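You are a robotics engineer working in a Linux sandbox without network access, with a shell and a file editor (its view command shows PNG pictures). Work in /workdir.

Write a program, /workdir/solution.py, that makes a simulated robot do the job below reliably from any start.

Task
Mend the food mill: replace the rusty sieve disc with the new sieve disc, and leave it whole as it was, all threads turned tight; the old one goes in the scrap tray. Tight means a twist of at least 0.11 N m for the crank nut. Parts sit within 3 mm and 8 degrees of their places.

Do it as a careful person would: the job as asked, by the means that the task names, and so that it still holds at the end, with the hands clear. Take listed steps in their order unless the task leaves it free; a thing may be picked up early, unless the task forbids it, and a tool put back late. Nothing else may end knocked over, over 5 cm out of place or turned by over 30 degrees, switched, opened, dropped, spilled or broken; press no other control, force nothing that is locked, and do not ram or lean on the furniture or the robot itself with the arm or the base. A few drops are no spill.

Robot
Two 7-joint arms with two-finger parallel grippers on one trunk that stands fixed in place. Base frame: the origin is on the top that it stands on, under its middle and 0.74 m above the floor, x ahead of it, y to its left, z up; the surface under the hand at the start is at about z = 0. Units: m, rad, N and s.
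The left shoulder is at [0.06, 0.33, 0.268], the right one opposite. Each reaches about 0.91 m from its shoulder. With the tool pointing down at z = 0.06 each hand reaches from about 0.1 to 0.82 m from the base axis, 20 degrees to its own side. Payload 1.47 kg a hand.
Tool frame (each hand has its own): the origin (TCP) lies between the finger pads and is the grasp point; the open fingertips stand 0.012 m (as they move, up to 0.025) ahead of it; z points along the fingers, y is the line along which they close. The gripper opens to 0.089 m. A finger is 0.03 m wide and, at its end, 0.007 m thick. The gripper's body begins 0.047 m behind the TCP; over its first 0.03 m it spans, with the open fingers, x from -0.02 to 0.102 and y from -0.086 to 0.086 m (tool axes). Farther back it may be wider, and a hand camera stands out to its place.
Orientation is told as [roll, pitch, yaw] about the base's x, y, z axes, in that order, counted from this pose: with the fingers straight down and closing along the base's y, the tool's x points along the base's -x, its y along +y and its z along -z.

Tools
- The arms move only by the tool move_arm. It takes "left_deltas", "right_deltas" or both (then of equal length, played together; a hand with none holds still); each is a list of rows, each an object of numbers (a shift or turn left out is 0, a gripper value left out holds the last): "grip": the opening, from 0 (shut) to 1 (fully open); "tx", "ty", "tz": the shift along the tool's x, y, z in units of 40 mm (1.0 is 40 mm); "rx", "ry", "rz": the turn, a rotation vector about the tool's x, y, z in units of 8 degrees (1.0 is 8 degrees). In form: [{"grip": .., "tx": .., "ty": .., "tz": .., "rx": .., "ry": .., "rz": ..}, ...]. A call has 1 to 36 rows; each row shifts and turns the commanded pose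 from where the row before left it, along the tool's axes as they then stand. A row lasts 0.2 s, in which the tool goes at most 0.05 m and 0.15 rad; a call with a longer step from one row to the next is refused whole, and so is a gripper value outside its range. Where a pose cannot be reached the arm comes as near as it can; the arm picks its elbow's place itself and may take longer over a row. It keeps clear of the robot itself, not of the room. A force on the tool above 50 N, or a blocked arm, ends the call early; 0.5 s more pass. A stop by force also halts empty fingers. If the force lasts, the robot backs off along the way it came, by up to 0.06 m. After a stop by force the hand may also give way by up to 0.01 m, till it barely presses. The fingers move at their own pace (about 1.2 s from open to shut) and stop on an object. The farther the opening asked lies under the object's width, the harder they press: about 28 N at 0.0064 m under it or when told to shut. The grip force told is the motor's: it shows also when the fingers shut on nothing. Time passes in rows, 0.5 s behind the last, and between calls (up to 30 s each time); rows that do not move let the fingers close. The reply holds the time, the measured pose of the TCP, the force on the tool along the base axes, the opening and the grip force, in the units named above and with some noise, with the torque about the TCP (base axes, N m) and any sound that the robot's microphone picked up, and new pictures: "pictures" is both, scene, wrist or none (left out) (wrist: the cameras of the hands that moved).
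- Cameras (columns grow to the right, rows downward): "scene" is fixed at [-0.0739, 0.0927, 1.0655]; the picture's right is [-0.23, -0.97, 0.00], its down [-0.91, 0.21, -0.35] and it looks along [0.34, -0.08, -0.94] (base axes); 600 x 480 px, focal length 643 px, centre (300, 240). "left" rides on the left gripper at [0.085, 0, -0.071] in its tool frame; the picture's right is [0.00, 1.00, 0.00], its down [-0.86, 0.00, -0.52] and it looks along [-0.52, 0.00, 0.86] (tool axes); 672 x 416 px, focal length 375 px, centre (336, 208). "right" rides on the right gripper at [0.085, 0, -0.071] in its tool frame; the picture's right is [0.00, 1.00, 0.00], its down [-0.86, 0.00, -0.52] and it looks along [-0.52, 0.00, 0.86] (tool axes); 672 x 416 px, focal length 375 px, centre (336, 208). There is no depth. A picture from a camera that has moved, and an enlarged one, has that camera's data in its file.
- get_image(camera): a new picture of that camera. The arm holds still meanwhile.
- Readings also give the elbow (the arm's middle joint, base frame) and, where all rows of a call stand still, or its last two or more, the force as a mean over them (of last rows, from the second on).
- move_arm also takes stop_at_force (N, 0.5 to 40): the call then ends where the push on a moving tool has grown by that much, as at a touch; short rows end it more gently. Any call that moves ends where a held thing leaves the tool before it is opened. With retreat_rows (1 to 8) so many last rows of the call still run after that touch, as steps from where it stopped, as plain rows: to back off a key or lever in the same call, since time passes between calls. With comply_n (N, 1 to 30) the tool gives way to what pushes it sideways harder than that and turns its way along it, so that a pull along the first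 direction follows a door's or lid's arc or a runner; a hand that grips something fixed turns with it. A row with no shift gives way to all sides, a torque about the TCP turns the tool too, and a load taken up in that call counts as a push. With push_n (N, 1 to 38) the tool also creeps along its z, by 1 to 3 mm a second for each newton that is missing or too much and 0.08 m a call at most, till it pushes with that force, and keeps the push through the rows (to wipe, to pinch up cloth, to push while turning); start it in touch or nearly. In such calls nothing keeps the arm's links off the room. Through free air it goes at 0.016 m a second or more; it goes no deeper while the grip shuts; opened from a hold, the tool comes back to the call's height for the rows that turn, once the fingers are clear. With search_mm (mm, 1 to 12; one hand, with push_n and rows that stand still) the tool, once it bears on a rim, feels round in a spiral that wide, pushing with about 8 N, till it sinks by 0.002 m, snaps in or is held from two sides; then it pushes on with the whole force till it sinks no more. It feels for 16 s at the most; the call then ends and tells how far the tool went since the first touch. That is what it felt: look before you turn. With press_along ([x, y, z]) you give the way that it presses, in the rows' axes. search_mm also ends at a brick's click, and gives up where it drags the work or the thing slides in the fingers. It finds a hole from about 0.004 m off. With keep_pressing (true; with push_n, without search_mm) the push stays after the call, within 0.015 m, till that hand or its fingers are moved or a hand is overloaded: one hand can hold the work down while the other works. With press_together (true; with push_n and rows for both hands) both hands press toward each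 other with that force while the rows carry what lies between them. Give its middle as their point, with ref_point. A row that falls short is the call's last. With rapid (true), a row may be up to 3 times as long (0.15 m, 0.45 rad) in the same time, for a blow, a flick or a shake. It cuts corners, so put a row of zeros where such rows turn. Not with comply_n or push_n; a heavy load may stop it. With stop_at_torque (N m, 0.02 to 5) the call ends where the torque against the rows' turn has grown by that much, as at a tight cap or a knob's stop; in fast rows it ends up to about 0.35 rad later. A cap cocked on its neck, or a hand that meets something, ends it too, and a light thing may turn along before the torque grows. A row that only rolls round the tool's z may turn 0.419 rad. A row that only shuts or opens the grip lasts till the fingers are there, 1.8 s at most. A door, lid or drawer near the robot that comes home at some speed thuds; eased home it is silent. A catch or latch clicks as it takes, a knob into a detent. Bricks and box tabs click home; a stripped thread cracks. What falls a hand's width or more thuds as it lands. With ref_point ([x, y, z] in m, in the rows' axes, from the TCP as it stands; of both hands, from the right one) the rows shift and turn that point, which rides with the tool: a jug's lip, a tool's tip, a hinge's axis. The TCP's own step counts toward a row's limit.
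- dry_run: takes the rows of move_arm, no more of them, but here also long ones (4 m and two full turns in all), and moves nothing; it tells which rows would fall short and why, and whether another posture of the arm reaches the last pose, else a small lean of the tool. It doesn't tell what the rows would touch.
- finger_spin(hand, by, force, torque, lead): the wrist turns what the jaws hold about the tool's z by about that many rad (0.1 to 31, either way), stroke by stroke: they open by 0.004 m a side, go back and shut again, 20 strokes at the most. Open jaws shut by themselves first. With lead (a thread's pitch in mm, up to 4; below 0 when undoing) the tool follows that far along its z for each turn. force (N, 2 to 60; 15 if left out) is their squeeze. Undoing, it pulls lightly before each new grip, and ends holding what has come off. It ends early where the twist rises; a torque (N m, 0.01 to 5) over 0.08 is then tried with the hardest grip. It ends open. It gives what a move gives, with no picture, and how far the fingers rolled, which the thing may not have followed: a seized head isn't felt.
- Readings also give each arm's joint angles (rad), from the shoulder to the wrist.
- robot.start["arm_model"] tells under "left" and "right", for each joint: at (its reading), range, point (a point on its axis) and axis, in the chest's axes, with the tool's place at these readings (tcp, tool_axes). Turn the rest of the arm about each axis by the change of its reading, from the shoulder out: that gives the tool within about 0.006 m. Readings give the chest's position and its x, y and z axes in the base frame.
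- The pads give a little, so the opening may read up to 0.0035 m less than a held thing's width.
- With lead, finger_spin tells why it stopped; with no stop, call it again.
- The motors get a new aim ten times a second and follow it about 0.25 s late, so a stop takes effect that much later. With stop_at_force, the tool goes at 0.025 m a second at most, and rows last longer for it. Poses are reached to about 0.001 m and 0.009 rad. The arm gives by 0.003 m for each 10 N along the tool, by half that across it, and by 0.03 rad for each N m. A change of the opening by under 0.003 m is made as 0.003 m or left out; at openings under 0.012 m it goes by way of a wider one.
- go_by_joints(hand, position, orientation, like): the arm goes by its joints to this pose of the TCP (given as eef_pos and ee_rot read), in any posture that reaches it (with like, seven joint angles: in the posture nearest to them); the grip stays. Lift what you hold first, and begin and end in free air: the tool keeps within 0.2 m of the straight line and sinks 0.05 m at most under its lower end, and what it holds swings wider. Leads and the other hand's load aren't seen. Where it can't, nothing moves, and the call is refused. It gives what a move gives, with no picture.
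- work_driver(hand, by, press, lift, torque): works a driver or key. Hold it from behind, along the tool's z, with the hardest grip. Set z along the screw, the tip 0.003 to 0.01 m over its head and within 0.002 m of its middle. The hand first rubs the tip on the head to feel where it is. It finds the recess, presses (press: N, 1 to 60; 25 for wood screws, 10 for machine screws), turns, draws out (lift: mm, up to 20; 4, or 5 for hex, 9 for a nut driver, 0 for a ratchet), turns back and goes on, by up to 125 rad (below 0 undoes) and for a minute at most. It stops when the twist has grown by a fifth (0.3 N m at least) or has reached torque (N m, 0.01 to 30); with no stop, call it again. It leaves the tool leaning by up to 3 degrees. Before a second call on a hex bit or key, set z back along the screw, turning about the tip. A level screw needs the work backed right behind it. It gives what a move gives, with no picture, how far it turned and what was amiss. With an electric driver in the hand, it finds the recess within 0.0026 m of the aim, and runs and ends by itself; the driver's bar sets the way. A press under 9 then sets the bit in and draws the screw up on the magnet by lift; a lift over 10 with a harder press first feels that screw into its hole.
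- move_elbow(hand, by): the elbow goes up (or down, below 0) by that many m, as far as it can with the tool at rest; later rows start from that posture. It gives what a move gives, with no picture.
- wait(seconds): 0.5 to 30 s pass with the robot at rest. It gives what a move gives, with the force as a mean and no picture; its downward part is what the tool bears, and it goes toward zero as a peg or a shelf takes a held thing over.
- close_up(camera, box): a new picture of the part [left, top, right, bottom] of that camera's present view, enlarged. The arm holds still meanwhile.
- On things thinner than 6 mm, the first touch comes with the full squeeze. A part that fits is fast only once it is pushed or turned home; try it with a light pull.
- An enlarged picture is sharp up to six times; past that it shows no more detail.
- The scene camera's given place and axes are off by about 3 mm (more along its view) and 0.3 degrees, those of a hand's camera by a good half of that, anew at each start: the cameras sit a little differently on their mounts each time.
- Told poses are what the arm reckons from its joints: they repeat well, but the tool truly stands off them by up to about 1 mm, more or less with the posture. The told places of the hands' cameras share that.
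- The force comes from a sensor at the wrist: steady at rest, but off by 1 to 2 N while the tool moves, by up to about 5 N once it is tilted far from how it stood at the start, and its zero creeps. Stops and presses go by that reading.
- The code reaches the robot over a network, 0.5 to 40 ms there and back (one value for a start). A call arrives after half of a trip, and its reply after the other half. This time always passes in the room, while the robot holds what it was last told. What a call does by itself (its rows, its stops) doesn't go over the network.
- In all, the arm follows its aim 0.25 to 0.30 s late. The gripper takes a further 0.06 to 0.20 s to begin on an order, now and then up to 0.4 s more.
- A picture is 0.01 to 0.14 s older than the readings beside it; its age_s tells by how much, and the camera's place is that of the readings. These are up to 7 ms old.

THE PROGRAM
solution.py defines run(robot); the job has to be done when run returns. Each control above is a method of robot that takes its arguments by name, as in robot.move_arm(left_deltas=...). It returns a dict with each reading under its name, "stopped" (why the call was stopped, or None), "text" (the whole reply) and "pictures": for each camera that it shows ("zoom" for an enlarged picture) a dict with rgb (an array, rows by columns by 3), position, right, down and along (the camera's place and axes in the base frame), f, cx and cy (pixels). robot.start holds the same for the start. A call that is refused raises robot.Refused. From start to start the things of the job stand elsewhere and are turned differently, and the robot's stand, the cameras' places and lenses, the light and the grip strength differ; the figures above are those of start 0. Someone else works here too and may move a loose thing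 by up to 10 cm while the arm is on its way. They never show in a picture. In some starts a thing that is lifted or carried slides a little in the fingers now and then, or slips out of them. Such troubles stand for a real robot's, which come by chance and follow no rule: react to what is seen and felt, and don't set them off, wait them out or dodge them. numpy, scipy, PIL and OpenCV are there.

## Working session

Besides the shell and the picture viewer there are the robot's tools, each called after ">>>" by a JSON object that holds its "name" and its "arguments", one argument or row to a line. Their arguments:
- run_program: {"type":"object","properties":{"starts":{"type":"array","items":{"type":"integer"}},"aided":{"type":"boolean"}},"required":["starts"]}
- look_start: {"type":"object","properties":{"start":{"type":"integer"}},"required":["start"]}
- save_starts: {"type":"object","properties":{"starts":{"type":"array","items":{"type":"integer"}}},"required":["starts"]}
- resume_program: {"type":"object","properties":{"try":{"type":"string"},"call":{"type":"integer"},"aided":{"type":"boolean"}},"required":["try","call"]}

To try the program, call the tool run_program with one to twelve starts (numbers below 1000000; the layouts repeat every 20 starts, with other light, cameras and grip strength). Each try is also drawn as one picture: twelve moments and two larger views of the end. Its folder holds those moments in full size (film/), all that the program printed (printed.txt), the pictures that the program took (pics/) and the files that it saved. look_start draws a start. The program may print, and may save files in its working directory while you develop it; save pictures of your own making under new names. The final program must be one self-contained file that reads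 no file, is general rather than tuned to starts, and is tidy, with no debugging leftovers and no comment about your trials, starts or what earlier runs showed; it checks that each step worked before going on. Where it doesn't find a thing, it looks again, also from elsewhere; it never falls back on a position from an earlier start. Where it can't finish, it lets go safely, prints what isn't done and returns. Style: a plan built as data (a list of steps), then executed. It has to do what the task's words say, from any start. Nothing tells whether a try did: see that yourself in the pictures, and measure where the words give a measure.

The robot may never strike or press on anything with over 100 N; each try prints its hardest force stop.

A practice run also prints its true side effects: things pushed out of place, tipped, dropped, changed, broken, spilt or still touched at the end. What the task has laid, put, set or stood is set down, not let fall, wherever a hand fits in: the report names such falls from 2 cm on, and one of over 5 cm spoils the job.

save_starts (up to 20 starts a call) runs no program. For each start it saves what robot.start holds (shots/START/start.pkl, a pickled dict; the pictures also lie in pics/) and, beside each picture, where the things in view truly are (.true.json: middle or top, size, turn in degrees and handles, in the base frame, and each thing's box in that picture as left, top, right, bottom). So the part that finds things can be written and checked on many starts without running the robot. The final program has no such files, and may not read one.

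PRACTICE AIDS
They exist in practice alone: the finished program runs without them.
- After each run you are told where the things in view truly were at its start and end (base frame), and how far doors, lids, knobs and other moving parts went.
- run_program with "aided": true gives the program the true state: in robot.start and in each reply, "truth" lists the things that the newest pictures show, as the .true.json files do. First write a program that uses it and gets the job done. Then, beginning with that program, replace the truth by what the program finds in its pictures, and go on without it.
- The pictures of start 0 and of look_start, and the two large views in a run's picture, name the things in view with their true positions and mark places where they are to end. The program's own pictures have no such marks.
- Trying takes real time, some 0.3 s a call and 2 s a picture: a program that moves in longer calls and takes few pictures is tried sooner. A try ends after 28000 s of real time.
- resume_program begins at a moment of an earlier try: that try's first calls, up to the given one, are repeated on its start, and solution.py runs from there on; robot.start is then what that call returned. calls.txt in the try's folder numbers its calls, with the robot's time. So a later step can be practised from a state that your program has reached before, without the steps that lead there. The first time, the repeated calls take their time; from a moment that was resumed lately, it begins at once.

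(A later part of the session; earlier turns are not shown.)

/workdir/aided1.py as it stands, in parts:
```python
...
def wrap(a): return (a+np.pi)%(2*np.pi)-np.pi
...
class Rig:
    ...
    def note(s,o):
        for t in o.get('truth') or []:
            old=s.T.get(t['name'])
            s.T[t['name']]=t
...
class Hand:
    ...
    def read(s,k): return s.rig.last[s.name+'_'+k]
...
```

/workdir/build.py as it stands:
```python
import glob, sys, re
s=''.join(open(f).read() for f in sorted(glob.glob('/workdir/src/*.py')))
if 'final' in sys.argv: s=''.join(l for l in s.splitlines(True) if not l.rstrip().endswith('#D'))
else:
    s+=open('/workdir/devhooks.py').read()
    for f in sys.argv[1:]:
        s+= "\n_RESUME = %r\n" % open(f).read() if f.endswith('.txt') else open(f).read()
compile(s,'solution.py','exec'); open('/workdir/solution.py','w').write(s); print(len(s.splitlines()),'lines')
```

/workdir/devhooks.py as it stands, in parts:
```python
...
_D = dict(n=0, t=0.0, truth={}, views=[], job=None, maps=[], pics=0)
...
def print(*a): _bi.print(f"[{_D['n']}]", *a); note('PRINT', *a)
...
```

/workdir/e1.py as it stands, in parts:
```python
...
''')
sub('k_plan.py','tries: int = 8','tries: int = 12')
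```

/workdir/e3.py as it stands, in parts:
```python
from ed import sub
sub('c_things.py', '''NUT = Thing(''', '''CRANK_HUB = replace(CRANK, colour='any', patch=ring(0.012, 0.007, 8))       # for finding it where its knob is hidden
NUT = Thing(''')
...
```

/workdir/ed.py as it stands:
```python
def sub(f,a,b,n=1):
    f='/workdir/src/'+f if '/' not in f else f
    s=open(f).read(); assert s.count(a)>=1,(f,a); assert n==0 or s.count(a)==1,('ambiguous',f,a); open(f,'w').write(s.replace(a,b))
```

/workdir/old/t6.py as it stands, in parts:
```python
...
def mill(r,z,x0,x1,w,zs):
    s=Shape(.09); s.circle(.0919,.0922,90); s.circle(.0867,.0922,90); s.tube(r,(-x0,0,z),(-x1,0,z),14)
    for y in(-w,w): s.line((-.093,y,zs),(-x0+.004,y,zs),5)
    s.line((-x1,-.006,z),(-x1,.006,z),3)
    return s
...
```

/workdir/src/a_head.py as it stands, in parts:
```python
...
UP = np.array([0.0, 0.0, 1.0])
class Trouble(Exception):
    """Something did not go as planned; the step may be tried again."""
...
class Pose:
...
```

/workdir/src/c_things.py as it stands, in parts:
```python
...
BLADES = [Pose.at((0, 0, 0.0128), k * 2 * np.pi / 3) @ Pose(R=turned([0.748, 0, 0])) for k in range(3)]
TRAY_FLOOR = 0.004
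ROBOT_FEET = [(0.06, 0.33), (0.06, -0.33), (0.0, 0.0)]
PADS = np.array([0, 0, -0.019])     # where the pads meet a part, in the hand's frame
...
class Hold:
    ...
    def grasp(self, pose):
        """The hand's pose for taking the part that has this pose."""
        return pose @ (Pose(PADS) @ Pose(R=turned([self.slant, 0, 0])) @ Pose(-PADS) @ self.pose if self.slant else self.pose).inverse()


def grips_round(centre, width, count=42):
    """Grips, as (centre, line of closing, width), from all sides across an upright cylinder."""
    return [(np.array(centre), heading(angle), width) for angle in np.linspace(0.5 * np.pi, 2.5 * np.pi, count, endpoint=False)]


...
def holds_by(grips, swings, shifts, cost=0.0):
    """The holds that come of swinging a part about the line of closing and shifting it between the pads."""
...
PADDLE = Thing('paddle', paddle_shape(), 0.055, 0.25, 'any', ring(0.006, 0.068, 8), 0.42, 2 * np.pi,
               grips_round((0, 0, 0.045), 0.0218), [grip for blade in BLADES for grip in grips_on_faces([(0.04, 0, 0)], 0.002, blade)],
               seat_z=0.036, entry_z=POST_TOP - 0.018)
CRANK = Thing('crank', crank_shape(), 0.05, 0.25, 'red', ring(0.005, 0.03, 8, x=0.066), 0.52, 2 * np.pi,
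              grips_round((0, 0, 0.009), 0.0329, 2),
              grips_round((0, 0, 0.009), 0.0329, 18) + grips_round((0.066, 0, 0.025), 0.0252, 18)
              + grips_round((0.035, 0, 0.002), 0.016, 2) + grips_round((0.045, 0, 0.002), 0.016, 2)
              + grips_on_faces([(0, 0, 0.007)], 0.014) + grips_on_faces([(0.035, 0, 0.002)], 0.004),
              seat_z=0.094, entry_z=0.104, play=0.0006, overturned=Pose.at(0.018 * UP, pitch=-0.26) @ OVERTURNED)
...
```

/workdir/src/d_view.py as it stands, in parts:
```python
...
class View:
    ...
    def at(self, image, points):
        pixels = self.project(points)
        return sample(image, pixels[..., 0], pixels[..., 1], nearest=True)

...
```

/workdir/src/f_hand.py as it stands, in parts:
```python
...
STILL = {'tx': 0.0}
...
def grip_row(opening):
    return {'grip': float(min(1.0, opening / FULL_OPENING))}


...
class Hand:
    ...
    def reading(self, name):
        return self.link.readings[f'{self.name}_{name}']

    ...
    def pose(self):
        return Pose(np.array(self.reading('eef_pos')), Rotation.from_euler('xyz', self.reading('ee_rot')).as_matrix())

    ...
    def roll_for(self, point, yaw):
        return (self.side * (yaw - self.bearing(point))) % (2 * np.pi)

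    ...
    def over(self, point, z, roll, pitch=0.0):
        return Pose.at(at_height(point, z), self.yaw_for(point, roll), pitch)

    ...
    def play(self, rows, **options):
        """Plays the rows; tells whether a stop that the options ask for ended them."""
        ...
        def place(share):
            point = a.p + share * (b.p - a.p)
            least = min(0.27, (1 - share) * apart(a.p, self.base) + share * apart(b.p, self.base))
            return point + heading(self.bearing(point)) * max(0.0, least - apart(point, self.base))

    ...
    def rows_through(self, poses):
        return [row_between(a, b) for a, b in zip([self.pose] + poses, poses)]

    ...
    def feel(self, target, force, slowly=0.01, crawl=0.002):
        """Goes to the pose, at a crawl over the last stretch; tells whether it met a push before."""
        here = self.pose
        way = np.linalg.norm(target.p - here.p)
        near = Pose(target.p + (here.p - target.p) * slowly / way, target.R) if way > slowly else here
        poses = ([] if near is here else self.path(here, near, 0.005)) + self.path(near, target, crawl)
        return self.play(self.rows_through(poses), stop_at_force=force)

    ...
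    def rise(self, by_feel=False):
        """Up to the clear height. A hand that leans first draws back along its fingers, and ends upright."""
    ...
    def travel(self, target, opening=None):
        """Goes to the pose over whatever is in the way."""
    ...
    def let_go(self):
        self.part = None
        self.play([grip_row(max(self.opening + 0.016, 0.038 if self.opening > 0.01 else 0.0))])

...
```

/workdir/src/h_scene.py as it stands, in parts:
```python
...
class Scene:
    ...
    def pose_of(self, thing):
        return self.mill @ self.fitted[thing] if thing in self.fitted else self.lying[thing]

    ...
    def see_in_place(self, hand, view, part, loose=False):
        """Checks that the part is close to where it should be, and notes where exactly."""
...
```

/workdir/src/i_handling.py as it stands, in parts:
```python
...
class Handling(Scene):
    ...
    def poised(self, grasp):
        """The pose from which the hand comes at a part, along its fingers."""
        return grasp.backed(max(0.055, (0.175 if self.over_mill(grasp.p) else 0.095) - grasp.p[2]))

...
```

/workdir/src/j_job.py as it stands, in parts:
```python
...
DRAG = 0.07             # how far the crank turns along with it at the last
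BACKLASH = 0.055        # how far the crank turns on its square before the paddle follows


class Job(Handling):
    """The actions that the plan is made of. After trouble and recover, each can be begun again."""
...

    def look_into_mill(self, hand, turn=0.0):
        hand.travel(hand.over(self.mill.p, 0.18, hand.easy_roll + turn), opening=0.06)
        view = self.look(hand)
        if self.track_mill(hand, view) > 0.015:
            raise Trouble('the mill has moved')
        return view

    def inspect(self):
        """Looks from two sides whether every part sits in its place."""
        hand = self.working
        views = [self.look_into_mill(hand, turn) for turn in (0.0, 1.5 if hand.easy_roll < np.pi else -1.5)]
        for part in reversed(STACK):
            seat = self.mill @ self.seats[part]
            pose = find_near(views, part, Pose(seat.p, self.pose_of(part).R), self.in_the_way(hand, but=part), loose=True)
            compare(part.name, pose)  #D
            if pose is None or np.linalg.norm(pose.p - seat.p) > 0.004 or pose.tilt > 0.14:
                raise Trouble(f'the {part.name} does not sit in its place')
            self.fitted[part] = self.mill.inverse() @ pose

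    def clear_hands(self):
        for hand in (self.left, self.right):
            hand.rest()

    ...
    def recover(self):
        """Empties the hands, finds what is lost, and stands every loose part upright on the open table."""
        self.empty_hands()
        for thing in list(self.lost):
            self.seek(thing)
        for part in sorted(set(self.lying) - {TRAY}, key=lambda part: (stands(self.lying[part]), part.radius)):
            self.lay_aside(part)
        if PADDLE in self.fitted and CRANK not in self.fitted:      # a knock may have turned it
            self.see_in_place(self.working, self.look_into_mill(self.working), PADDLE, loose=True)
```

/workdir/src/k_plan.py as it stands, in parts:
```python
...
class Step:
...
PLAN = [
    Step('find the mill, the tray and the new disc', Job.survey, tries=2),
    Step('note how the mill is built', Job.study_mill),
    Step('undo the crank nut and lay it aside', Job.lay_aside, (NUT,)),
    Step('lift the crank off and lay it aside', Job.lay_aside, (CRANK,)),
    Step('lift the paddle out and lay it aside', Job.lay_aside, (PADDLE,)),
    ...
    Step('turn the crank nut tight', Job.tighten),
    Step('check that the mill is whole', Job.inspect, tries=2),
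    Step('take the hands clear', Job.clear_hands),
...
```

```bash
cd /workdir && python3 - <<'E'
from ed import sub
sub('j_job.py', """BACKLASH = 0.055        # how far the crank turns on its square before the paddle follows
""", """BACKLASH = 0.055        # how far the crank turns on its square before the paddle follows
KNOB_HOLDS = holds_by(grips_round(*KNOB, 2), (0,), [np.zeros(3)])
""")
sub('c_things.py', "+ grips_round((0.066, 0, 0.025), 0.0252, 18)", "+ grips_round(*KNOB, 18)")
sub('c_things.py', "TRAY_FLOOR = 0.004\n", "KNOB = (0.066, 0, 0.025), 0.0252    # its middle on the crank, and its width\nTRAY_FLOOR = 0.004\n")
sub('j_job.py', """    def look_into_mill(self, hand, turn=0.0):
        hand.travel(hand.over(self.mill.p, 0.18, hand.easy_roll + turn), opening=0.06)
""", """    def look_into_mill(self, hand, roll):
        hand.travel(hand.over(self.mill.p, 0.18, roll), opening=0.06)
""")
sub('j_job.py', """    def inspect(self):
        \"\"\"Looks from two sides whether every part sits in its place.\"\"\"
        hand = self.working
        views = [self.look_into_mill(hand, turn) for turn in (0.0, 1.5 if hand.easy_roll < np.pi else -1.5)]
""", """    def inspect(self, hand):
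        \"\"\"Looks from two sides, of which the first shows the handle too, whether every part sits in its place.\"\"\"
        across = np.pi / 2 + hand.roll_for(self.mill.p, self.mill.yaw) % np.pi
        views = [self.look_into_mill(hand, roll) for roll in (across, across + (1.5 if across < np.pi else -1.5))]
""")
sub('j_job.py', """    def clear_hands(self):
""", """    def lead_crank(self, hand, turn):
        \"\"\"Turns the crank, and the paddle with it, by its knob, which lies loosely between the fingers.\"\"\"
        crank = self.pose_of(CRANK)
        way = [Pose.at(crank.p, crank.yaw + angle) for angle in np.linspace(0, turn + 0.02 * np.sign(turn), 9)]
        hold = min(KNOB_HOLDS, key=lambda hold: abs(hand.roll_for(crank.p, hold.grasp(way[4]).yaw) - np.pi))
        grasps = [hold.grasp(pose) for pose in way]
        hand.travel(self.poised(grasps[0]), opening=hold.opening)
        if hand.feel(grasps[0], 3):
            raise Trouble('the hand met something on its way down to the knob')
        hand.play([grip_row(hold.width + 0.003)])
        stopped = hand.play(hand.rows_through(grasps[1:]) + [STILL], stop_at_force=3)
        note('led', np.degrees(turn), stopped, hand.reading('force'), hand.opening, hand.reading('finger_force'))  #D
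        for part in (CRANK, PADDLE):
            self.fitted[part] = Pose.at(part.seat_z * UP, self.fitted[part].yaw + wrap(hand.pose.yaw - grasps[0].yaw))
        hand.let_go()
        hand.rise()

    def true_up(self):
        \"\"\"Checks the mill, and leads the crank back if the nut or a knock has turned it.\"\"\"
        before = np.inf
        while True:
            self.inspect(self.working)
            turn = wrap(self.seats[CRANK].yaw - self.fitted[CRANK].yaw)
            note('crank off by', np.degrees(-turn))  #D
            if abs(turn) < 0.045:
                return
            if abs(turn) > before - 0.02:
                raise Trouble('the crank does not follow')
            before = abs(turn)
            self.lead_crank(self.working, np.clip(turn, -0.8, 0.8))

    def clear_hands(self):
""")
sub('j_job.py', "self.see_in_place(self.working, self.look_into_mill(self.working), PADDLE, loose=True)", "self.see_in_place(self.working, self.look_into_mill(self.working, self.working.easy_roll), PADDLE, loose=True)")
sub('k_plan.py', "Step('check that the mill is whole', Job.inspect, tries=2),", "Step('check that the mill is whole, and set the crank as it stood', Job.true_up, tries=2),")
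E
cat > xtrue.py <<'E'

# ======== test of true_up: the crank's aim is shifted several times
_true_up = Job.true_up
def _tu(job):
    seat = job.seats[CRANK]
    for by in (0, 5, -5, 0, 25, -70, 0):
        job.seats[CRANK] = Pose.at(seat.p, seat.yaw + np.radians(by))
        note('--- aim', by)
        try: _true_up(job)
        except Trouble as t: print('TROUBLE', t); job.recover()
        T = _D['truth']; b = T['food mill bowl']
        note('RESULT aim', by, {k: round((T[k]['yaw'] - b['yaw'] + 180) % 360 - 180, 1) for k in ('mill crank', 'mill paddle', 'crank nut') if k in T}, 'bowl', b['yaw'], b['centre'])
PLAN[-2].action = _tu
E
python3 build.py xtrue.py runs/075_start466/state_391.txt; grep -n "39[0-2] " runs/075_start466/calls.txt
```

```text
2409 lines
390:390 743.5 s move_arm
391:391 744.4 s move_arm
392:392 745.6 s move_arm
```

>>> {"name": "resume_program", "arguments": {
  "try": "075_start466",
  "call": 391,
  "aided": true
}}

```text
start 466: the program ran to its end; ended at 1027 s after 134 calls; force stops 0; side effects: none; picture: runs/079_start466/film.png
truly, at the start (base frame, m): food mill bowl middle [0.342, -0.044, 0.059], turned -89.0 degrees; sieve disc middle [0.241, -0.284, 0.01], turned -93.0 degrees; mill paddle middle [0.334, -0.104, 0.07], turned -89.0 degrees; mill crank middle [0.335, -0.127, 0.11], turned -89.0 degrees; crank nut middle [0.334, -0.095, 0.117], turned -89.0 degrees; rusty sieve disc middle [0.334, -0.095, 0.042], turned -89.0 degrees; scrap tray inside top [0.3, 0.27, 0.004], turned -90.0 degrees; leaflet middle [0.621, -0.071, 0.133], turned -104.0 degrees; scrap tray middle [0.3, 0.27, 0.01], turned -90.0 degrees
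truly, at the end (base frame, m): food mill bowl middle [0.344, -0.043, 0.059], turned -89.0 degrees; mill paddle middle [0.336, -0.104, 0.07], turned -92.0 degrees; mill crank middle [0.338, -0.127, 0.111], turned -89.0 degrees; crank nut middle [0.337, -0.095, 0.117], turned 57.0 degrees; rusty sieve disc middle [0.303, 0.269, 0.014], turned -9.0 degrees
[525] The mill is mended.
```

```bash
cd /workdir; grep "aim\|led\|off by\|TROUBLE\|handle" runs/079_start466/log.txt | cut -c1-220
```

```text
  [391 0s] --- aim 0
  [394 751s] handle 0.8993 -88.6614
  [396 754s] crank off by 3.1548
  [400 766s] led -3.1548 False [0.3, -0.7, 0.4] 0.0288 0.1
  [404 773s] handle 0.8616 -88.6802
  [406 776s] crank off by 2.1406
  [406 776s] RESULT aim 0 {'mill crank': 2.0, 'mill paddle': 5.0, 'crank nut': 146.0} bowl -89.0 [0.344, -0.043, 0.059]
  [406 776s] --- aim 5
  [408 783s] handle 0.8593 -88.5488
  [410 786s] crank off by -2.9815
  [414 796s] led 2.9815 False [0.0, -0.8, 0.2] 0.0288 0.1
  [418 803s] handle 0.86 -88.6798
  [420 806s] crank off by 0.6331
  [420 806s] RESULT aim 5 {'mill crank': 6.0, 'mill paddle': 5.0, 'crank nut': 146.0} bowl -89.0 [0.344, -0.043, 0.059]
  [420 806s] --- aim -5
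  [422 813s] handle 0.8635 -88.6628
  [424 816s] crank off by 10.7663
  [428 828s] led -10.7663 False [0.1, -0.7, 0.5] 0.0276 0.0
  [432 835s] handle 0.8583 -88.6174
  [434 838s] crank off by 1.3331
  [434 838s] RESULT aim -5 {'mill crank': -4.0, 'mill paddle': -1.0, 'crank nut': 146.0} bowl -89.0 [0.344, -0.043, 0.059]
  [434 838s] --- aim 0
  [436 843s] handle 0.8653 -88.6091
  [438 846s] crank off by -3.796
  [442 856s] led 3.796 False [-0.3, -0.6, 0.8] 0.0288 0.0
  [446 863s] handle 0.8588 -88.7232
  [448 866s] crank off by 1.1446
  [448 866s] RESULT aim 0 {'mill crank': 1.0, 'mill paddle': -1.0, 'crank nut': 146.0} bowl -89.0 [0.344, -0.043, 0.059]
  [448 866s] --- aim 25
  [450 871s] handle 0.8638 -88.6638
  [452 875s] crank off by -23.9459
  [456 884s] led 23.9459 False [-0.4, -1.1, 0.6] 0.0276 0.1
  [460 892s] handle 0.8602 -88.6008
  [462 895s] crank off by 1.414
  [462 895s] RESULT aim 25 {'mill crank': 26.0, 'mill paddle': 23.0, 'crank nut': 146.0} bowl -89.0 [0.344, -0.043, 0.059]
  [462 895s] --- aim -70
  [464 900s] handle 0.8716 -88.6069
  [466 903s] crank off by 96.237
  [470 914s] led -45.8366 False [-0.4, -1.1, 0.6] 0.028 0.1
  [474 920s] handle 0.853 -88.6567
  [476 924s] crank off by 52.2132
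  [480 934s] led -45.8366 False [-0.2, -0.9, 0.3] 0.028 0.1
  [484 939s] handle 0.8638 -88.6448
  [486 942s] crank off by 6.4909
  [490 953s] led -6.4909 False [0.0, -1.0, 0.4] 0.028 0.1
  [494 958s] handle 0.8569 -88.7188
  [496 962s] crank off by -1.0525
  [496 962s] RESULT aim -70 {'mill crank': -71.0, 'mill paddle': -68.0, 'crank nut': 146.0} bowl -89.0 [0.344, -0.043, 0.059]
  [496 962s] --- aim 0
  [498 966s] handle 0.8605 -88.6208
  [500 970s] crank off by -71.1477
  [504 982s] led 45.8366 False [-0.5, -0.9, 0.9] 0.028 0.0
  [508 987s] handle 0.8564 -88.713
  [510 991s] crank off by -25.5758
  [514 1004s] led 25.5758 False [0.0, -1.2, 0.4] 0.028 0.1
  [518 1011s] handle 0.8539 -88.6582
  [520 1014s] crank off by 0.3146
  [520 1014s] RESULT aim 0 {'mill crank': 0.0, 'mill paddle': -3.0, 'crank nut': 146.0} bowl -89.0 [0.344, -0.043, 0.059]
```

```bash
cd /workdir; sed -i 's/for by in (0, 5, -5, 0, 25, -70, 0):/for by in (0, 9, 0):/' xtrue.py && python3 build.py xtrue.py
```

```text
2407 lines
```

>>> {"name": "run_program", "arguments": {
  "starts": [600,601,603,605,608,610,612,613,616,617,618,619],
  "aided": true
}}

```text
start 600: the program ran to its end; ended at 789 s after 394 calls; force stops 0; side effects: none; picture: runs/080_start600/film.png
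truly, at the start (base frame, m): food mill bowl middle [0.265, -0.015, 0.059], turned -142.0 degrees; sieve disc middle [0.349, -0.301, 0.01], turned -163.0 degrees; mill paddle middle [0.212, -0.045, 0.07], turned -142.0 degrees; mill crank middle [0.193, -0.06, 0.11], turned -142.0 degrees; crank nut middle [0.219, -0.04, 0.117], turned -142.0 degrees; rusty sieve disc middle [0.219, -0.04, 0.042], turned -142.0 degrees; leaflet middle [0.572, -0.148, 0.133], turned -88.0 degrees; scrap tray middle [0.3, 0.27, 0.01], turned -90.0 degrees
truly, at the end (base frame, m): food mill bowl middle [0.263, -0.017, 0.059], turned -144.0 degrees; sieve disc middle [0.217, -0.04, 0.042], turned -107.0 degrees; mill paddle middle [0.21, -0.045, 0.07], turned -141.0 degrees; mill crank middle [0.191, -0.059, 0.111], turned -144.0 degrees; crank nut middle [0.216, -0.04, 0.117], turned 27.0 degrees; rusty sieve disc middle [0.301, 0.271, 0.014], turned -104.0 degrees; scrap tray inside top [0.3, 0.27, 0.004], turned -90.0 degrees
[251] put the crank back: the crank is not where it was expected
[394] The mill is mended.

start 601: the program ran to its end; ended at 847 s after 407 calls; force stops 0; side effects: none; picture: runs/080_start601/film.png
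truly, at the start (base frame, m): food mill bowl middle [0.208, -0.015, 0.059], turned -85.0 degrees; sieve disc middle [0.336, -0.268, 0.01], turned 176.0 degrees; mill paddle middle [0.203, -0.075, 0.07], turned -85.0 degrees; mill crank middle [0.206, -0.099, 0.11], turned -85.0 degrees; crank nut middle [0.203, -0.066, 0.117], turned -85.0 degrees; rusty sieve disc middle [0.203, -0.066, 0.042], turned -85.0 degrees; scrap tray inside top [0.3, 0.27, 0.004], turned -90.0 degrees; leaflet middle [0.601, 0.019, 0.133], turned -109.0 degrees; scrap tray middle [0.3, 0.27, 0.01], turned -90.0 degrees
truly, at the end (base frame, m): food mill bowl middle [0.213, -0.017, 0.059], turned -95.0 degrees; sieve disc middle [0.2, -0.067, 0.042], turned -148.0 degrees; mill paddle middle [0.2, -0.075, 0.07], turned -93.0 degrees; mill crank middle [0.197, -0.099, 0.111], turned -96.0 degrees; crank nut middle [0.2, -0.067, 0.117], turned -46.0 degrees; rusty sieve disc middle [0.3, 0.271, 0.014], turned -40.0 degrees; scrap tray inside top [0.3, 0.27, 0.004], turned -90.0 degrees
[111] SOUND thud
[111] lift the crank off and lay it aside: the crank slipped out of the fingers
[407] The mill is mended.

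start 603: the program ran to its end; ended at 714 s after 361 calls; force stops 0; side effects: none; picture: runs/080_start603/film.png
truly, at the start (base frame, m): food mill bowl middle [0.247, -0.044, 0.059], turned -110.0 degrees; sieve disc middle [0.303, -0.353, 0.01], turned -136.0 degrees; mill paddle middle [0.219, -0.097, 0.07], turned -110.0 degrees; mill crank middle [0.211, -0.119, 0.11], turned -110.0 degrees; crank nut middle [0.222, -0.089, 0.117], turned -110.0 degrees; rusty sieve disc middle [0.222, -0.089, 0.042], turned -110.0 degrees; leaflet middle [0.608, -0.1, 0.133], turned -75.0 degrees; scrap tray middle [0.3, 0.27, 0.01], turned -90.0 degrees
truly, at the end (base frame, m): food mill bowl middle [0.245, -0.044, 0.059], turned -111.0 degrees; sieve disc middle [0.219, -0.089, 0.042], turned -74.0 degrees; mill paddle middle [0.216, -0.098, 0.07], turned -108.0 degrees; mill crank middle [0.207, -0.12, 0.111], turned -111.0 degrees; crank nut middle [0.219, -0.089, 0.117], turned -132.0 degrees; rusty sieve disc middle [0.3, 0.272, 0.014], turned -50.0 degrees; scrap tray inside top [0.3, 0.27, 0.004], turned -90.0 degrees
[145] lift the paddle out and lay it aside: the paddle slipped out of the fingers
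[361] The mill is mended.

start 605: the program ran to its end; ended at 700 s after 364 calls; force stops 0; side effects: none; picture: runs/080_start605/film.png
truly, at the start (base frame, m): food mill bowl middle [0.38, -0.017, 0.059], turned -60.0 degrees; sieve disc middle [0.197, -0.311, 0.01], turned 17.0 degrees; mill paddle middle [0.402, -0.073, 0.07], turned -60.0 degrees; mill crank middle [0.414, -0.094, 0.11], turned -60.0 degrees; crank nut middle [0.398, -0.066, 0.117], turned -60.0 degrees; rusty sieve disc middle [0.398, -0.066, 0.042], turned -60.0 degrees; scrap tray inside top [0.3, 0.27, 0.004], turned -90.0 degrees; leaflet middle [0.668, -0.004, 0.133], turned -89.0 degrees; scrap tray middle [0.3, 0.27, 0.01], turned -90.0 degrees
truly, at the end (base frame, m): food mill bowl middle [0.383, -0.018, 0.059], turned -61.0 degrees; sieve disc middle [0.401, -0.067, 0.042], turned 48.0 degrees; mill paddle middle [0.406, -0.074, 0.07], turned -57.0 degrees; mill crank middle [0.418, -0.094, 0.111], turned -60.0 degrees; crank nut middle [0.401, -0.067, 0.117], turned 99.0 degrees; rusty sieve disc middle [0.3, 0.271, 0.014], turned -21.0 degrees; scrap tray inside top [0.3, 0.27, 0.004], turned -90.0 degrees
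[364] The mill is mended.

start 608: the program ran to its end; ended at 691 s after 346 calls; force stops 0; side effects: none; picture: runs/080_start608/film.png
truly, at the start (base frame, m): food mill bowl middle [0.379, -0.146, 0.059], turned -75.0 degrees; sieve disc middle [0.209, -0.45, 0.01], turned -15.0 degrees; mill paddle middle [0.386, -0.206, 0.07], turned -75.0 degrees; mill crank middle [0.393, -0.228, 0.11], turned -75.0 degrees; crank nut middle [0.384, -0.197, 0.117], turned -75.0 degrees; rusty sieve disc middle [0.384, -0.197, 0.042], turned -75.0 degrees; scrap tray inside top [0.3, 0.12, 0.004], turned -90.0 degrees; leaflet middle [0.647, -0.24, 0.133], turned -89.0 degrees; scrap tray middle [0.3, 0.12, 0.01], turned -90.0 degrees
truly, at the end (base frame, m): food mill bowl middle [0.375, -0.145, 0.059], turned -70.0 degrees; sieve disc middle [0.385, -0.197, 0.042], turned 46.0 degrees; mill paddle middle [0.389, -0.204, 0.07], turned -65.0 degrees; mill crank middle [0.398, -0.226, 0.111], turned -68.0 degrees; rusty sieve disc middle [0.3, 0.123, 0.014], turned -57.0 degrees; scrap tray inside top [0.3, 0.12, 0.004], turned -90.0 degrees
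[346] The mill is mended.

start 610: the program ran to its end; ended at 729 s after 377 calls; force stops 0; side effects: none; picture: runs/080_start610/film.png
truly, at the start (base frame, m): food mill bowl middle [0.347, 0.112, 0.059], turned -95.0 degrees; sieve disc middle [0.162, -0.181, 0.01], turned -6.0 degrees; mill paddle middle [0.332, 0.053, 0.07], turned -95.0 degrees; mill crank middle [0.331, 0.03, 0.11], turned -95.0 degrees; crank nut middle [0.334, 0.062, 0.117], turned -95.0 degrees; rusty sieve disc middle [0.334, 0.062, 0.042], turned -95.0 degrees; scrap tray inside top [0.3, 0.37, 0.004], turned -90.0 degrees; scrap tray middle [0.3, 0.37, 0.01], turned -90.0 degrees; leaflet middle [0.615, 0.063, 0.133], turned -97.0 degrees
truly, at the end (base frame, m): food mill bowl middle [0.344, 0.11, 0.059], turned -97.0 degrees; sieve disc middle [0.33, 0.06, 0.042], turned -6.0 degrees; mill paddle middle [0.329, 0.051, 0.07], turned -93.0 degrees; mill crank middle [0.326, 0.028, 0.11], turned -96.0 degrees; crank nut middle [0.329, 0.06, 0.117], turned 143.0 degrees; rusty sieve disc middle [0.3, 0.369, 0.014], turned -42.0 degrees; scrap tray inside top [0.3, 0.37, 0.004], turned -90.0 degrees; scrap tray middle [0.3, 0.37, 0.01], turned -90.0 degrees
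[377] The mill is mended.

start 612: the program ran to its end; ended at 736 s after 383 calls; force stops 0; side effects: none; picture: runs/080_start612/film.png
truly, at the start (base frame, m): food mill bowl middle [0.407, 0.007, 0.059], turned -90.0 degrees; sieve disc middle [0.116, -0.158, 0.01], turned -53.0 degrees; mill paddle middle [0.399, -0.053, 0.07], turned -90.0 degrees; mill crank middle [0.399, -0.077, 0.11], turned -90.0 degrees; crank nut middle [0.399, -0.044, 0.117], turned -90.0 degrees; rusty sieve disc middle [0.399, -0.044, 0.042], turned -90.0 degrees; scrap tray inside top [0.3, 0.27, 0.004], turned -90.0 degrees; leaflet middle [0.649, 0.078, 0.133], turned -97.0 degrees; scrap tray middle [0.3, 0.27, 0.01], turned -90.0 degrees
truly, at the end (base frame, m): food mill bowl middle [0.408, 0.006, 0.059], turned -91.0 degrees; rusty sieve disc middle [0.3, 0.272, 0.014], turned -55.0 degrees; scrap tray inside top [0.3, 0.27, 0.004], turned -90.0 degrees
[383] The mill is mended.

start 613: the program ran to its end; ended at 751 s after 390 calls; force stops 0; side effects: none; picture: runs/080_start613/film.png
truly, at the start (base frame, m): food mill bowl middle [0.283, -0.035, 0.059], turned -79.0 degrees; sieve disc middle [0.287, -0.333, 0.01], turned -138.0 degrees; mill paddle middle [0.285, -0.095, 0.07], turned -79.0 degrees; mill crank middle [0.29, -0.119, 0.11], turned -79.0 degrees; crank nut middle [0.284, -0.087, 0.117], turned -79.0 degrees; rusty sieve disc middle [0.284, -0.087, 0.042], turned -79.0 degrees; scrap tray inside top [0.25, 0.27, 0.004], turned -90.0 degrees; leaflet middle [0.56, 0.083, 0.133], turned -101.0 degrees; scrap tray middle [0.25, 0.27, 0.01], turned -90.0 degrees
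truly, at the end (base frame, m): food mill bowl middle [0.279, -0.035, 0.059], turned -79.0 degrees; sieve disc middle [0.281, -0.087, 0.042], turned -87.0 degrees; mill paddle middle [0.283, -0.095, 0.07], turned -76.0 degrees; mill crank middle [0.287, -0.118, 0.111], turned -80.0 degrees; crank nut middle [0.281, -0.087, 0.117], turned -96.0 degrees; rusty sieve disc middle [0.25, 0.273, 0.014], turned -63.0 degrees; scrap tray inside top [0.25, 0.27, 0.004], turned -90.0 degrees
[390] The mill is mended.

start 616: the program ran to its end; ended at 670 s after 348 calls; force stops 0; side effects: none; picture: runs/080_start616/film.png
truly, at the start (base frame, m): food mill bowl middle [0.39, -0.142, 0.059], turned -94.0 degrees; sieve disc middle [0.292, -0.42, 0.01], turned -130.0 degrees; mill paddle middle [0.377, -0.201, 0.07], turned -94.0 degrees; mill crank middle [0.376, -0.225, 0.11], turned -94.0 degrees; crank nut middle [0.378, -0.192, 0.117], turned -94.0 degrees; rusty sieve disc middle [0.378, -0.192, 0.042], turned -94.0 degrees; scrap tray inside top [0.25, 0.17, 0.004], turned -90.0 degrees; leaflet middle [0.621, -0.137, 0.133], turned -92.0 degrees; scrap tray middle [0.25, 0.17, 0.01], turned -90.0 degrees
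truly, at the end (base frame, m): food mill bowl middle [0.39, -0.144, 0.059], turned -95.0 degrees; sieve disc middle [0.377, -0.195, 0.042], turned -88.0 degrees; mill paddle middle [0.377, -0.203, 0.07], turned -91.0 degrees; mill crank middle [0.376, -0.227, 0.11], turned -94.0 degrees; crank nut middle [0.378, -0.195, 0.117], turned 17.0 degrees; rusty sieve disc middle [0.25, 0.172, 0.014], turned -68.0 degrees; scrap tray inside top [0.25, 0.17, 0.004], turned -90.0 degrees
[348] The mill is mended.

start 617: the program ran to its end; ended at 894 s after 450 calls; force stops 0; side effects: none; picture: runs/080_start617/film.png
truly, at the start (base frame, m): food mill bowl middle [0.205, -0.037, 0.059], turned -84.0 degrees; sieve disc middle [0.202, -0.295, 0.01], turned -111.0 degrees; mill paddle middle [0.202, -0.097, 0.07], turned -84.0 degrees; mill crank middle [0.205, -0.121, 0.11], turned -84.0 degrees; crank nut middle [0.202, -0.089, 0.117], turned -84.0 degrees; rusty sieve disc middle [0.202, -0.089, 0.042], turned -84.0 degrees; scrap tray inside top [0.25, 0.22, 0.004], turned -90.0 degrees; leaflet middle [0.549, 0.059, 0.133], turned -98.0 degrees
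truly, at the end (base frame, m): food mill bowl middle [0.208, -0.042, 0.059], turned -86.0 degrees; sieve disc middle [0.204, -0.094, 0.042], turned -69.0 degrees; mill paddle middle [0.205, -0.102, 0.07], turned -82.0 degrees; mill crank middle [0.207, -0.126, 0.111], turned -85.0 degrees; crank nut middle [0.204, -0.094, 0.117], turned -172.0 degrees; rusty sieve disc middle [0.251, 0.223, 0.014], turned -75.0 degrees; scrap tray inside top [0.25, 0.22, 0.004], turned -90.0 degrees
[174] put the rusty disc in the scrap tray: the rusty sieve disc slipped out of the fingers
[201] put the rusty disc in the scrap tray: the rusty sieve disc slipped out of the fingers
[312] put the crank back: the crank slipped out of the fingers
[450] The mill is mended.

start 618: the program ran to its end; ended at 686 s after 361 calls; force stops 0; side effects: none; picture: runs/080_start618/film.png
truly, at the start (base frame, m): food mill bowl middle [0.397, 0.076, 0.059], turned -104.0 degrees; sieve disc middle [0.161, -0.181, 0.01], turned -31.0 degrees; mill paddle middle [0.374, 0.019, 0.07], turned -104.0 degrees; mill crank middle [0.369, -0.004, 0.11], turned -104.0 degrees; crank nut middle [0.377, 0.028, 0.117], turned -104.0 degrees; rusty sieve disc middle [0.377, 0.028, 0.042], turned -104.0 degrees; scrap tray inside top [0.3, 0.37, 0.004], turned -90.0 degrees; scrap tray middle [0.3, 0.37, 0.01], turned -90.0 degrees; leaflet middle [0.653, 0.132, 0.133], turned -93.0 degrees
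truly, at the end (base frame, m): food mill bowl middle [0.398, 0.076, 0.059], turned -105.0 degrees; rusty sieve disc middle [0.3, 0.37, 0.014], turned -51.0 degrees; scrap tray inside top [0.3, 0.37, 0.004], turned -90.0 degrees; scrap tray middle [0.3, 0.37, 0.01], turned -90.0 degrees
[361] The mill is mended.

start 619: the program ran to its end; ended at 740 s after 374 calls; force stops 0; side effects: none; picture: runs/080_start619/film.png
truly, at the start (base frame, m): food mill bowl middle [0.212, -0.048, 0.059], turned -103.0 degrees; sieve disc middle [0.37, -0.336, 0.01], turned -23.0 degrees; mill paddle middle [0.189, -0.105, 0.07], turned -103.0 degrees; mill crank middle [0.185, -0.128, 0.11], turned -103.0 degrees; crank nut middle [0.192, -0.096, 0.117], turned -103.0 degrees; rusty sieve disc middle [0.192, -0.096, 0.042], turned -103.0 degrees; scrap tray inside top [0.25, 0.22, 0.004], turned -90.0 degrees; leaflet middle [0.535, -0.016, 0.133], turned -88.0 degrees; scrap tray middle [0.25, 0.22, 0.01], turned -90.0 degrees
truly, at the end (base frame, m): food mill bowl middle [0.21, -0.047, 0.059], turned -105.0 degrees; sieve disc middle [0.188, -0.094, 0.042], turned 29.0 degrees; mill paddle middle [0.186, -0.103, 0.07], turned -102.0 degrees; mill crank middle [0.18, -0.126, 0.111], turned -105.0 degrees; crank nut middle [0.188, -0.095, 0.117], turned 111.0 degrees; rusty sieve disc middle [0.25, 0.223, 0.014], turned -74.0 degrees; scrap tray inside top [0.25, 0.22, 0.004], turned -90.0 degrees
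[374] The mill is mended.
```

```bash
cd /workdir; wc -l solution.py; grep -c "development hooks" solution.py; ls runs | tail -3; for d in runs/080_*; do echo $d; grep "RESULT\|] led\|TROUBLE\|STOP\|Traceback" $d/log.txt | sed 's/^ *\[[0-9]* [0-9]*s\]//; s/mill //g' | cut -c1-150; done
```

```text
2407 solution.py
1
080_start617
080_start618
080_start619
runs/080_start600
 led -3.455 False [0.2, 0.0, -0.7] 0.0279 0.0
 RESULT aim 0 {'crank': 0.0, 'paddle': 3.0, 'crank nut': 171.0} bowl -144.0 [0.263, -0.017, 0.059]
 led 8.467 False [0.0, 0.5, -0.6] 0.0279 0.0
 RESULT aim 9 {'crank': 9.0, 'paddle': 5.0, 'crank nut': 171.0} bowl -144.0 [0.263, -0.017, 0.059]
 led -8.8442 False [0.3, 0.0, -0.8] 0.0279 0.2
 RESULT aim 0 {'crank': 0.0, 'paddle': 3.0, 'crank nut': 171.0} bowl -144.0 [0.263, -0.017, 0.059]
runs/080_start601
 STOP move_arm stopped in row 12 (right hand): the held thing left the tool; the commanded pose is now the measured one
 RESULT aim 0 {'crank': 0.0, 'paddle': 1.0, 'crank nut': 49.0} bowl -95.0 [0.213, -0.017, 0.059]
 led 8.6304 False [0.1, 0.1, -0.1] 0.0281 0.4
 RESULT aim 9 {'crank': 8.0, 'paddle': 5.0, 'crank nut': 49.0} bowl -95.0 [0.213, -0.017, 0.059]
 led -8.461 False [0.4, -0.2, 0.0] 0.0281 0.0
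 RESULT aim 0 {'crank': -1.0, 'paddle': 2.0, 'crank nut': 49.0} bowl -95.0 [0.213, -0.017, 0.059]
runs/080_start603
 STOP move_arm stopped in row 14 (right hand): the held thing left the tool; the commanded pose is now the measured one
 RESULT aim 0 {'crank': -2.0, 'paddle': 1.0, 'crank nut': -21.0} bowl -111.0 [0.245, -0.044, 0.059]
 led 10.5373 False [-0.8, 0.8, -0.3] 0.0281 0.0
 RESULT aim 9 {'crank': 9.0, 'paddle': 6.0, 'crank nut': -21.0} bowl -111.0 [0.245, -0.044, 0.059]
 led -9.1145 False [-0.5, 0.8, -0.1] 0.0281 0.0
 RESULT aim 0 {'crank': 0.0, 'paddle': 3.0, 'crank nut': -21.0} bowl -111.0 [0.245, -0.044, 0.059]
runs/080_start605
 led -3.1705 False [0.2, -0.1, -0.6] 0.0279 0.2
 RESULT aim 0 {'crank': 1.0, 'paddle': 4.0, 'crank nut': 160.0} bowl -61.0 [0.383, -0.018, 0.059]
 led 7.907 False [0.0, -0.3, -0.4] 0.0279 0.0
 RESULT aim 9 {'crank': 10.0, 'paddle': 6.0, 'crank nut': 160.0} bowl -61.0 [0.383, -0.018, 0.059]
 led -10.6262 False [0.3, -0.2, -0.7] 0.0279 0.3
 RESULT aim 0 {'crank': 1.0, 'paddle': 4.0, 'crank nut': 160.0} bowl -61.0 [0.383, -0.018, 0.059]
runs/080_start608
 RESULT aim 0 {'crank': -2.0, 'paddle': -1.0, 'crank nut': 88.0} bowl -70.0 [0.375, -0.145, 0.059]
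 led 11.035 False [0.3, -0.2, 0.4] 0.0279 0.2
 RESULT aim 9 {'crank': 11.0, 'paddle': 8.0, 'crank nut': 88.0} bowl -70.0 [0.375, -0.145, 0.059]
 led -11.6788 False [0.6, 0.3, 0.4] 0.0279 0.0
 RESULT aim 0 {'crank': 2.0, 'paddle': 5.0, 'crank nut': 88.0} bowl -70.0 [0.375, -0.145, 0.059]
runs/080_start610
 led 3.2042 False [0.3, -0.1, -0.2] 0.0281 0.0
 RESULT aim 0 {'crank': -1.0, 'paddle': -1.0, 'crank nut': -120.0} bowl -97.0 [0.344, 0.11, 0.059]
 led 10.0844 False [-0.1, -0.1, -0.3] 0.0281 0.3
 RESULT aim 9 {'crank': 8.0, 'paddle': 5.0, 'crank nut': -120.0} bowl -97.0 [0.344, 0.11, 0.059]
 led -8.1753 False [0.3, 0.1, -0.4] 0.0281 0.1
 RESULT aim 0 {'crank': 1.0, 'paddle': 4.0, 'crank nut': -120.0} bowl -97.0 [0.344, 0.11, 0.059]
runs/080_start612
 RESULT aim 0 {'crank': 0.0, 'paddle': 2.0, 'crank nut': -115.0} bowl -91.0 [0.408, 0.006, 0.059]
 led 9.1272 False [-0.3, 0.3, -0.2] 0.0279 0.2
 RESULT aim 9 {'crank': 10.0, 'paddle': 7.0, 'crank nut': -115.0} bowl -91.0 [0.408, 0.006, 0.059]
 led -9.8059 False [-0.2, 0.6, -0.6] 0.0279 0.0
 RESULT aim 0 {'crank': 1.0, 'paddle': 4.0, 'crank nut': -115.0} bowl -91.0 [0.408, 0.006, 0.059]
runs/080_start613
 led 2.9926 False [-1.1, -0.3, 0.7] 0.0276 0.1
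 RESULT aim 0 {'crank': 0.0, 'paddle': -1.0, 'crank nut': -17.0} bowl -79.0 [0.279, -0.035, 0.059]
 led 8.6862 False [-1.1, -0.5, 0.6] 0.028 0.1
 RESULT aim 9 {'crank': 9.0, 'paddle': 6.0, 'crank nut': -17.0} bowl -79.0 [0.279, -0.035, 0.059]
 led -8.5423 False [-0.6, -0.2, 0.4] 0.028 0.1
 RESULT aim 0 {'crank': -1.0, 'paddle': 3.0, 'crank nut': -17.0} bowl -79.0 [0.279, -0.035, 0.059]
runs/080_start616
 RESULT aim 0 {'crank': 0.0, 'paddle': 2.0, 'crank nut': 112.0} bowl -95.0 [0.39, -0.144, 0.059]
 led 8.9062 False [-0.1, 0.6, 0.5] 0.0281 0.1
 RESULT aim 9 {'crank': 10.0, 'paddle': 6.0, 'crank nut': 112.0} bowl -95.0 [0.39, -0.144, 0.059]
 led -9.9745 False [0.3, 0.5, 0.6] 0.0281 0.0
 RESULT aim 0 {'crank': 1.0, 'paddle': 4.0, 'crank nut': 112.0} bowl -95.0 [0.39, -0.144, 0.059]
runs/080_start617
 STOP move_arm stopped in row 7 (left hand): the held thing left the tool; the commanded pose is now the measured one
 STOP move_arm stopped in row 16 (left hand): the held thing left the tool; the commanded pose is now the measured one
 STOP move_arm stopped in row 5 (right hand): the held thing left the tool; the commanded pose is now the measured one
 RESULT aim 0 {'crank': 1.0, 'paddle': 4.0, 'crank nut': -86.0} bowl -86.0 [0.208, -0.042, 0.059]
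 led 7.4799 False [0.0, 0.2, 0.0] 0.028 0.1
 RESULT aim 9 {'crank': 9.0, 'paddle': 6.0, 'crank nut': -86.0} bowl -86.0 [0.208, -0.042, 0.059]
 led -9.7382 False [0.8, 0.3, 0.1] 0.028 0.3
 RESULT aim 0 {'crank': 1.0, 'paddle': 4.0, 'crank nut': -86.0} bowl -86.0 [0.208, -0.042, 0.059]
runs/080_start618
 led 4.1666 False [0.2, 0.3, 0.2] 0.0279 0.1
 RESULT aim 0 {'crank': 1.0, 'paddle': -2.0, 'crank nut': -43.0} bowl -105.0 [0.398, 0.076, 0.059]
 led 7.6764 False [0.2, 0.1, 0.0] 0.0279 0.2
 RESULT aim 9 {'crank': 10.0, 'paddle': 7.0, 'crank nut': -43.0} bowl -105.0 [0.398, 0.076, 0.059]
 led -9.8368 False [0.6, -0.3, 0.2] 0.0279 0.3
 RESULT aim 0 {'crank': 1.0, 'paddle': 4.0, 'crank nut': -43.0} bowl -105.0 [0.398, 0.076, 0.059]
runs/080_start619
 RESULT aim 0 {'crank': 0.0, 'paddle': 0.0, 'crank nut': -144.0} bowl -105.0 [0.21, -0.047, 0.059]
 led 9.1471 False [0.5, 0.0, -0.6] 0.0281 0.0
 RESULT aim 9 {'crank': 9.0, 'paddle': 5.0, 'crank nut': -144.0} bowl -105.0 [0.21, -0.047, 0.059]
 led -9.6403 False [0.8, 0.3, -0.9] 0.0281 0.2
 RESULT aim 0 {'crank': 0.0, 'paddle': 3.0, 'crank nut': -144.0} bowl -105.0 [0.21, -0.047, 0.059]
```

```bash
cd /workdir && cp -r src old/src_v17 && python3 build.py final && cp solution.py old/final_v4.py; awk 'length>140{print FILENAME": "FNR": "length}' solution.py; grep -n "#D\|note(\|log_\|compare(\|snapshot\| trace(\|open(\|truth\|pickle\|json" solution.py; diff old/final_v3.py solution.py; python3 - <<'E'
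import ast,re,collections,builtins
s=open('/workdir/solution.py').read()
t=ast.parse(s)
names=set()
for n in ast.walk(t):
    if isinstance(n,(ast.FunctionDef,ast.ClassDef)): names.add(n.name)
    if isinstance(n,ast.Name) and isinstance(n.ctx,ast.Store): names.add(n.id)
    if isinstance(n,ast.Attribute) and isinstance(n.ctx,ast.Store): names.add(n.attr)
    if isinstance(n,ast.alias): names.add(n.asname or n.name)
c=collections.Counter(re.findall(r'\w+',s))
print('unused',[n for n in names if c[n]<2])
args={n.arg for n in ast.walk(t) if isinstance(n,ast.arg)}|{n.name for n in ast.walk(t) if isinstance(n,ast.ExceptHandler)}
print('undefined',{n.id for n in ast.walk(t) if isinstance(n,ast.Name)}-names-args-set(dir(builtins)))
E
```

```text
2265 lines
226a227
> KNOB = (0.066, 0, 0.025), 0.0252    # its middle on the crank, and its width
445c446
<               grips_round((0, 0, 0.009), 0.0329, 18) + grips_round((0.066, 0, 0.025), 0.0252, 18)
---
>               grips_round((0, 0, 0.009), 0.0329, 18) + grips_round(*KNOB, 18)
1951a1953
> KNOB_HOLDS = holds_by(grips_round(*KNOB, 2), (0,), [np.zeros(3)])
2139,2140c2141,2142
<     def look_into_mill(self, hand, turn=0.0):
<         hand.travel(hand.over(self.mill.p, 0.18, hand.easy_roll + turn), opening=0.06)
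---
>     def look_into_mill(self, hand, roll):
>         hand.travel(hand.over(self.mill.p, 0.18, roll), opening=0.06)
2146,2149c2148,2151
<     def inspect(self):
<         """Looks from two sides whether every part sits in its place."""
<         hand = self.working
<         views = [self.look_into_mill(hand, turn) for turn in (0.0, 1.5 if hand.easy_roll < np.pi else -1.5)]
---
>     def inspect(self, hand):
>         """Looks from two sides, of which the first shows the handle too, whether every part sits in its place."""
>         across = np.pi / 2 + hand.roll_for(self.mill.p, self.mill.yaw) % np.pi
>         views = [self.look_into_mill(hand, roll) for roll in (across, across + (1.5 if across < np.pi else -1.5))]
2156a2159,2187
>     def lead_crank(self, hand, turn):
>         """Turns the crank, and the paddle with it, by its knob, which lies loosely between the fingers."""
>         crank = self.pose_of(CRANK)
>         way = [Pose.at(crank.p, crank.yaw + angle) for angle in np.linspace(0, turn + 0.02 * np.sign(turn), 9)]
>         hold = min(KNOB_HOLDS, key=lambda hold: abs(hand.roll_for(crank.p, hold.grasp(way[4]).yaw) - np.pi))
>         grasps = [hold.grasp(pose) for pose in way]
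>         hand.travel(self.poised(grasps[0]), opening=hold.opening)
>         if hand.feel(grasps[0], 3):
>             raise Trouble('the hand met something on its way down to the knob')
>         hand.play([grip_row(hold.width + 0.003)])
>         stopped = hand.play(hand.rows_through(grasps[1:]) + [STILL], stop_at_force=3)
>         for part in (CRANK, PADDLE):
>             self.fitted[part] = Pose.at(part.seat_z * UP, self.fitted[part].yaw + wrap(hand.pose.yaw - grasps[0].yaw))
>         hand.let_go()
>         hand.rise()
> 
>     def true_up(self):
>         """Checks the mill, and leads the crank back if the nut or a knock has turned it."""
>         before = np.inf
>         while True:
>             self.inspect(self.working)
>             turn = wrap(self.seats[CRANK].yaw - self.fitted[CRANK].yaw)
>             if abs(turn) < 0.045:
>                 return
>             if abs(turn) > before - 0.02:
>                 raise Trouble('the crank does not follow')
>             before = abs(turn)
>             self.lead_crank(self.working, np.clip(turn, -0.8, 0.8))
> 
2177c2208
<             self.see_in_place(self.working, self.look_into_mill(self.working), PADDLE, loose=True)
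---
>             self.see_in_place(self.working, self.look_into_mill(self.working, self.working.easy_roll), PADDLE, loose=True)
2202c2233
<     Step('check that the mill is whole', Job.inspect, tries=2),
---
>     Step('check that the mill is whole, and set the crank as it stood', Job.true_up, tries=2),
unused ['__matmul__']
undefined set()
```

```bash
cd /workdir && python3 - <<'E'
from ed import sub
sub('j_job.py', "        stopped = hand.play(hand.rows_through(grasps[1:])", "        hand.play(hand.rows_through(grasps[1:])")
sub('j_job.py', "np.degrees(turn), stopped, hand.reading", "np.degrees(turn), hand.reading")
E
rm -r old/src_v17 && cp -r src old/src_v17 && python3 build.py final && cp solution.py old/final_v4.py && python3 - <<'E'
import ast
t=ast.parse(open('/workdir/solution.py').read())
for f in ast.walk(t):
    if isinstance(f,ast.FunctionDef):
        st={n.id for n in ast.walk(f) if isinstance(n,ast.Name) and isinstance(n.ctx,ast.Store)}|{a.arg for a in f.args.args}
        ld={n.id for n in ast.walk(f) if isinstance(n,ast.Name) and isinstance(n.ctx,ast.Load)}
        if st-ld-{'_','self'}: print(f.name,st-ld-{'_','self'})
print('checked')
E
md5sum solution.py
```

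```text
2265 lines
checked
f2a276d54f4837832c73980d3acf8327  solution.py
```

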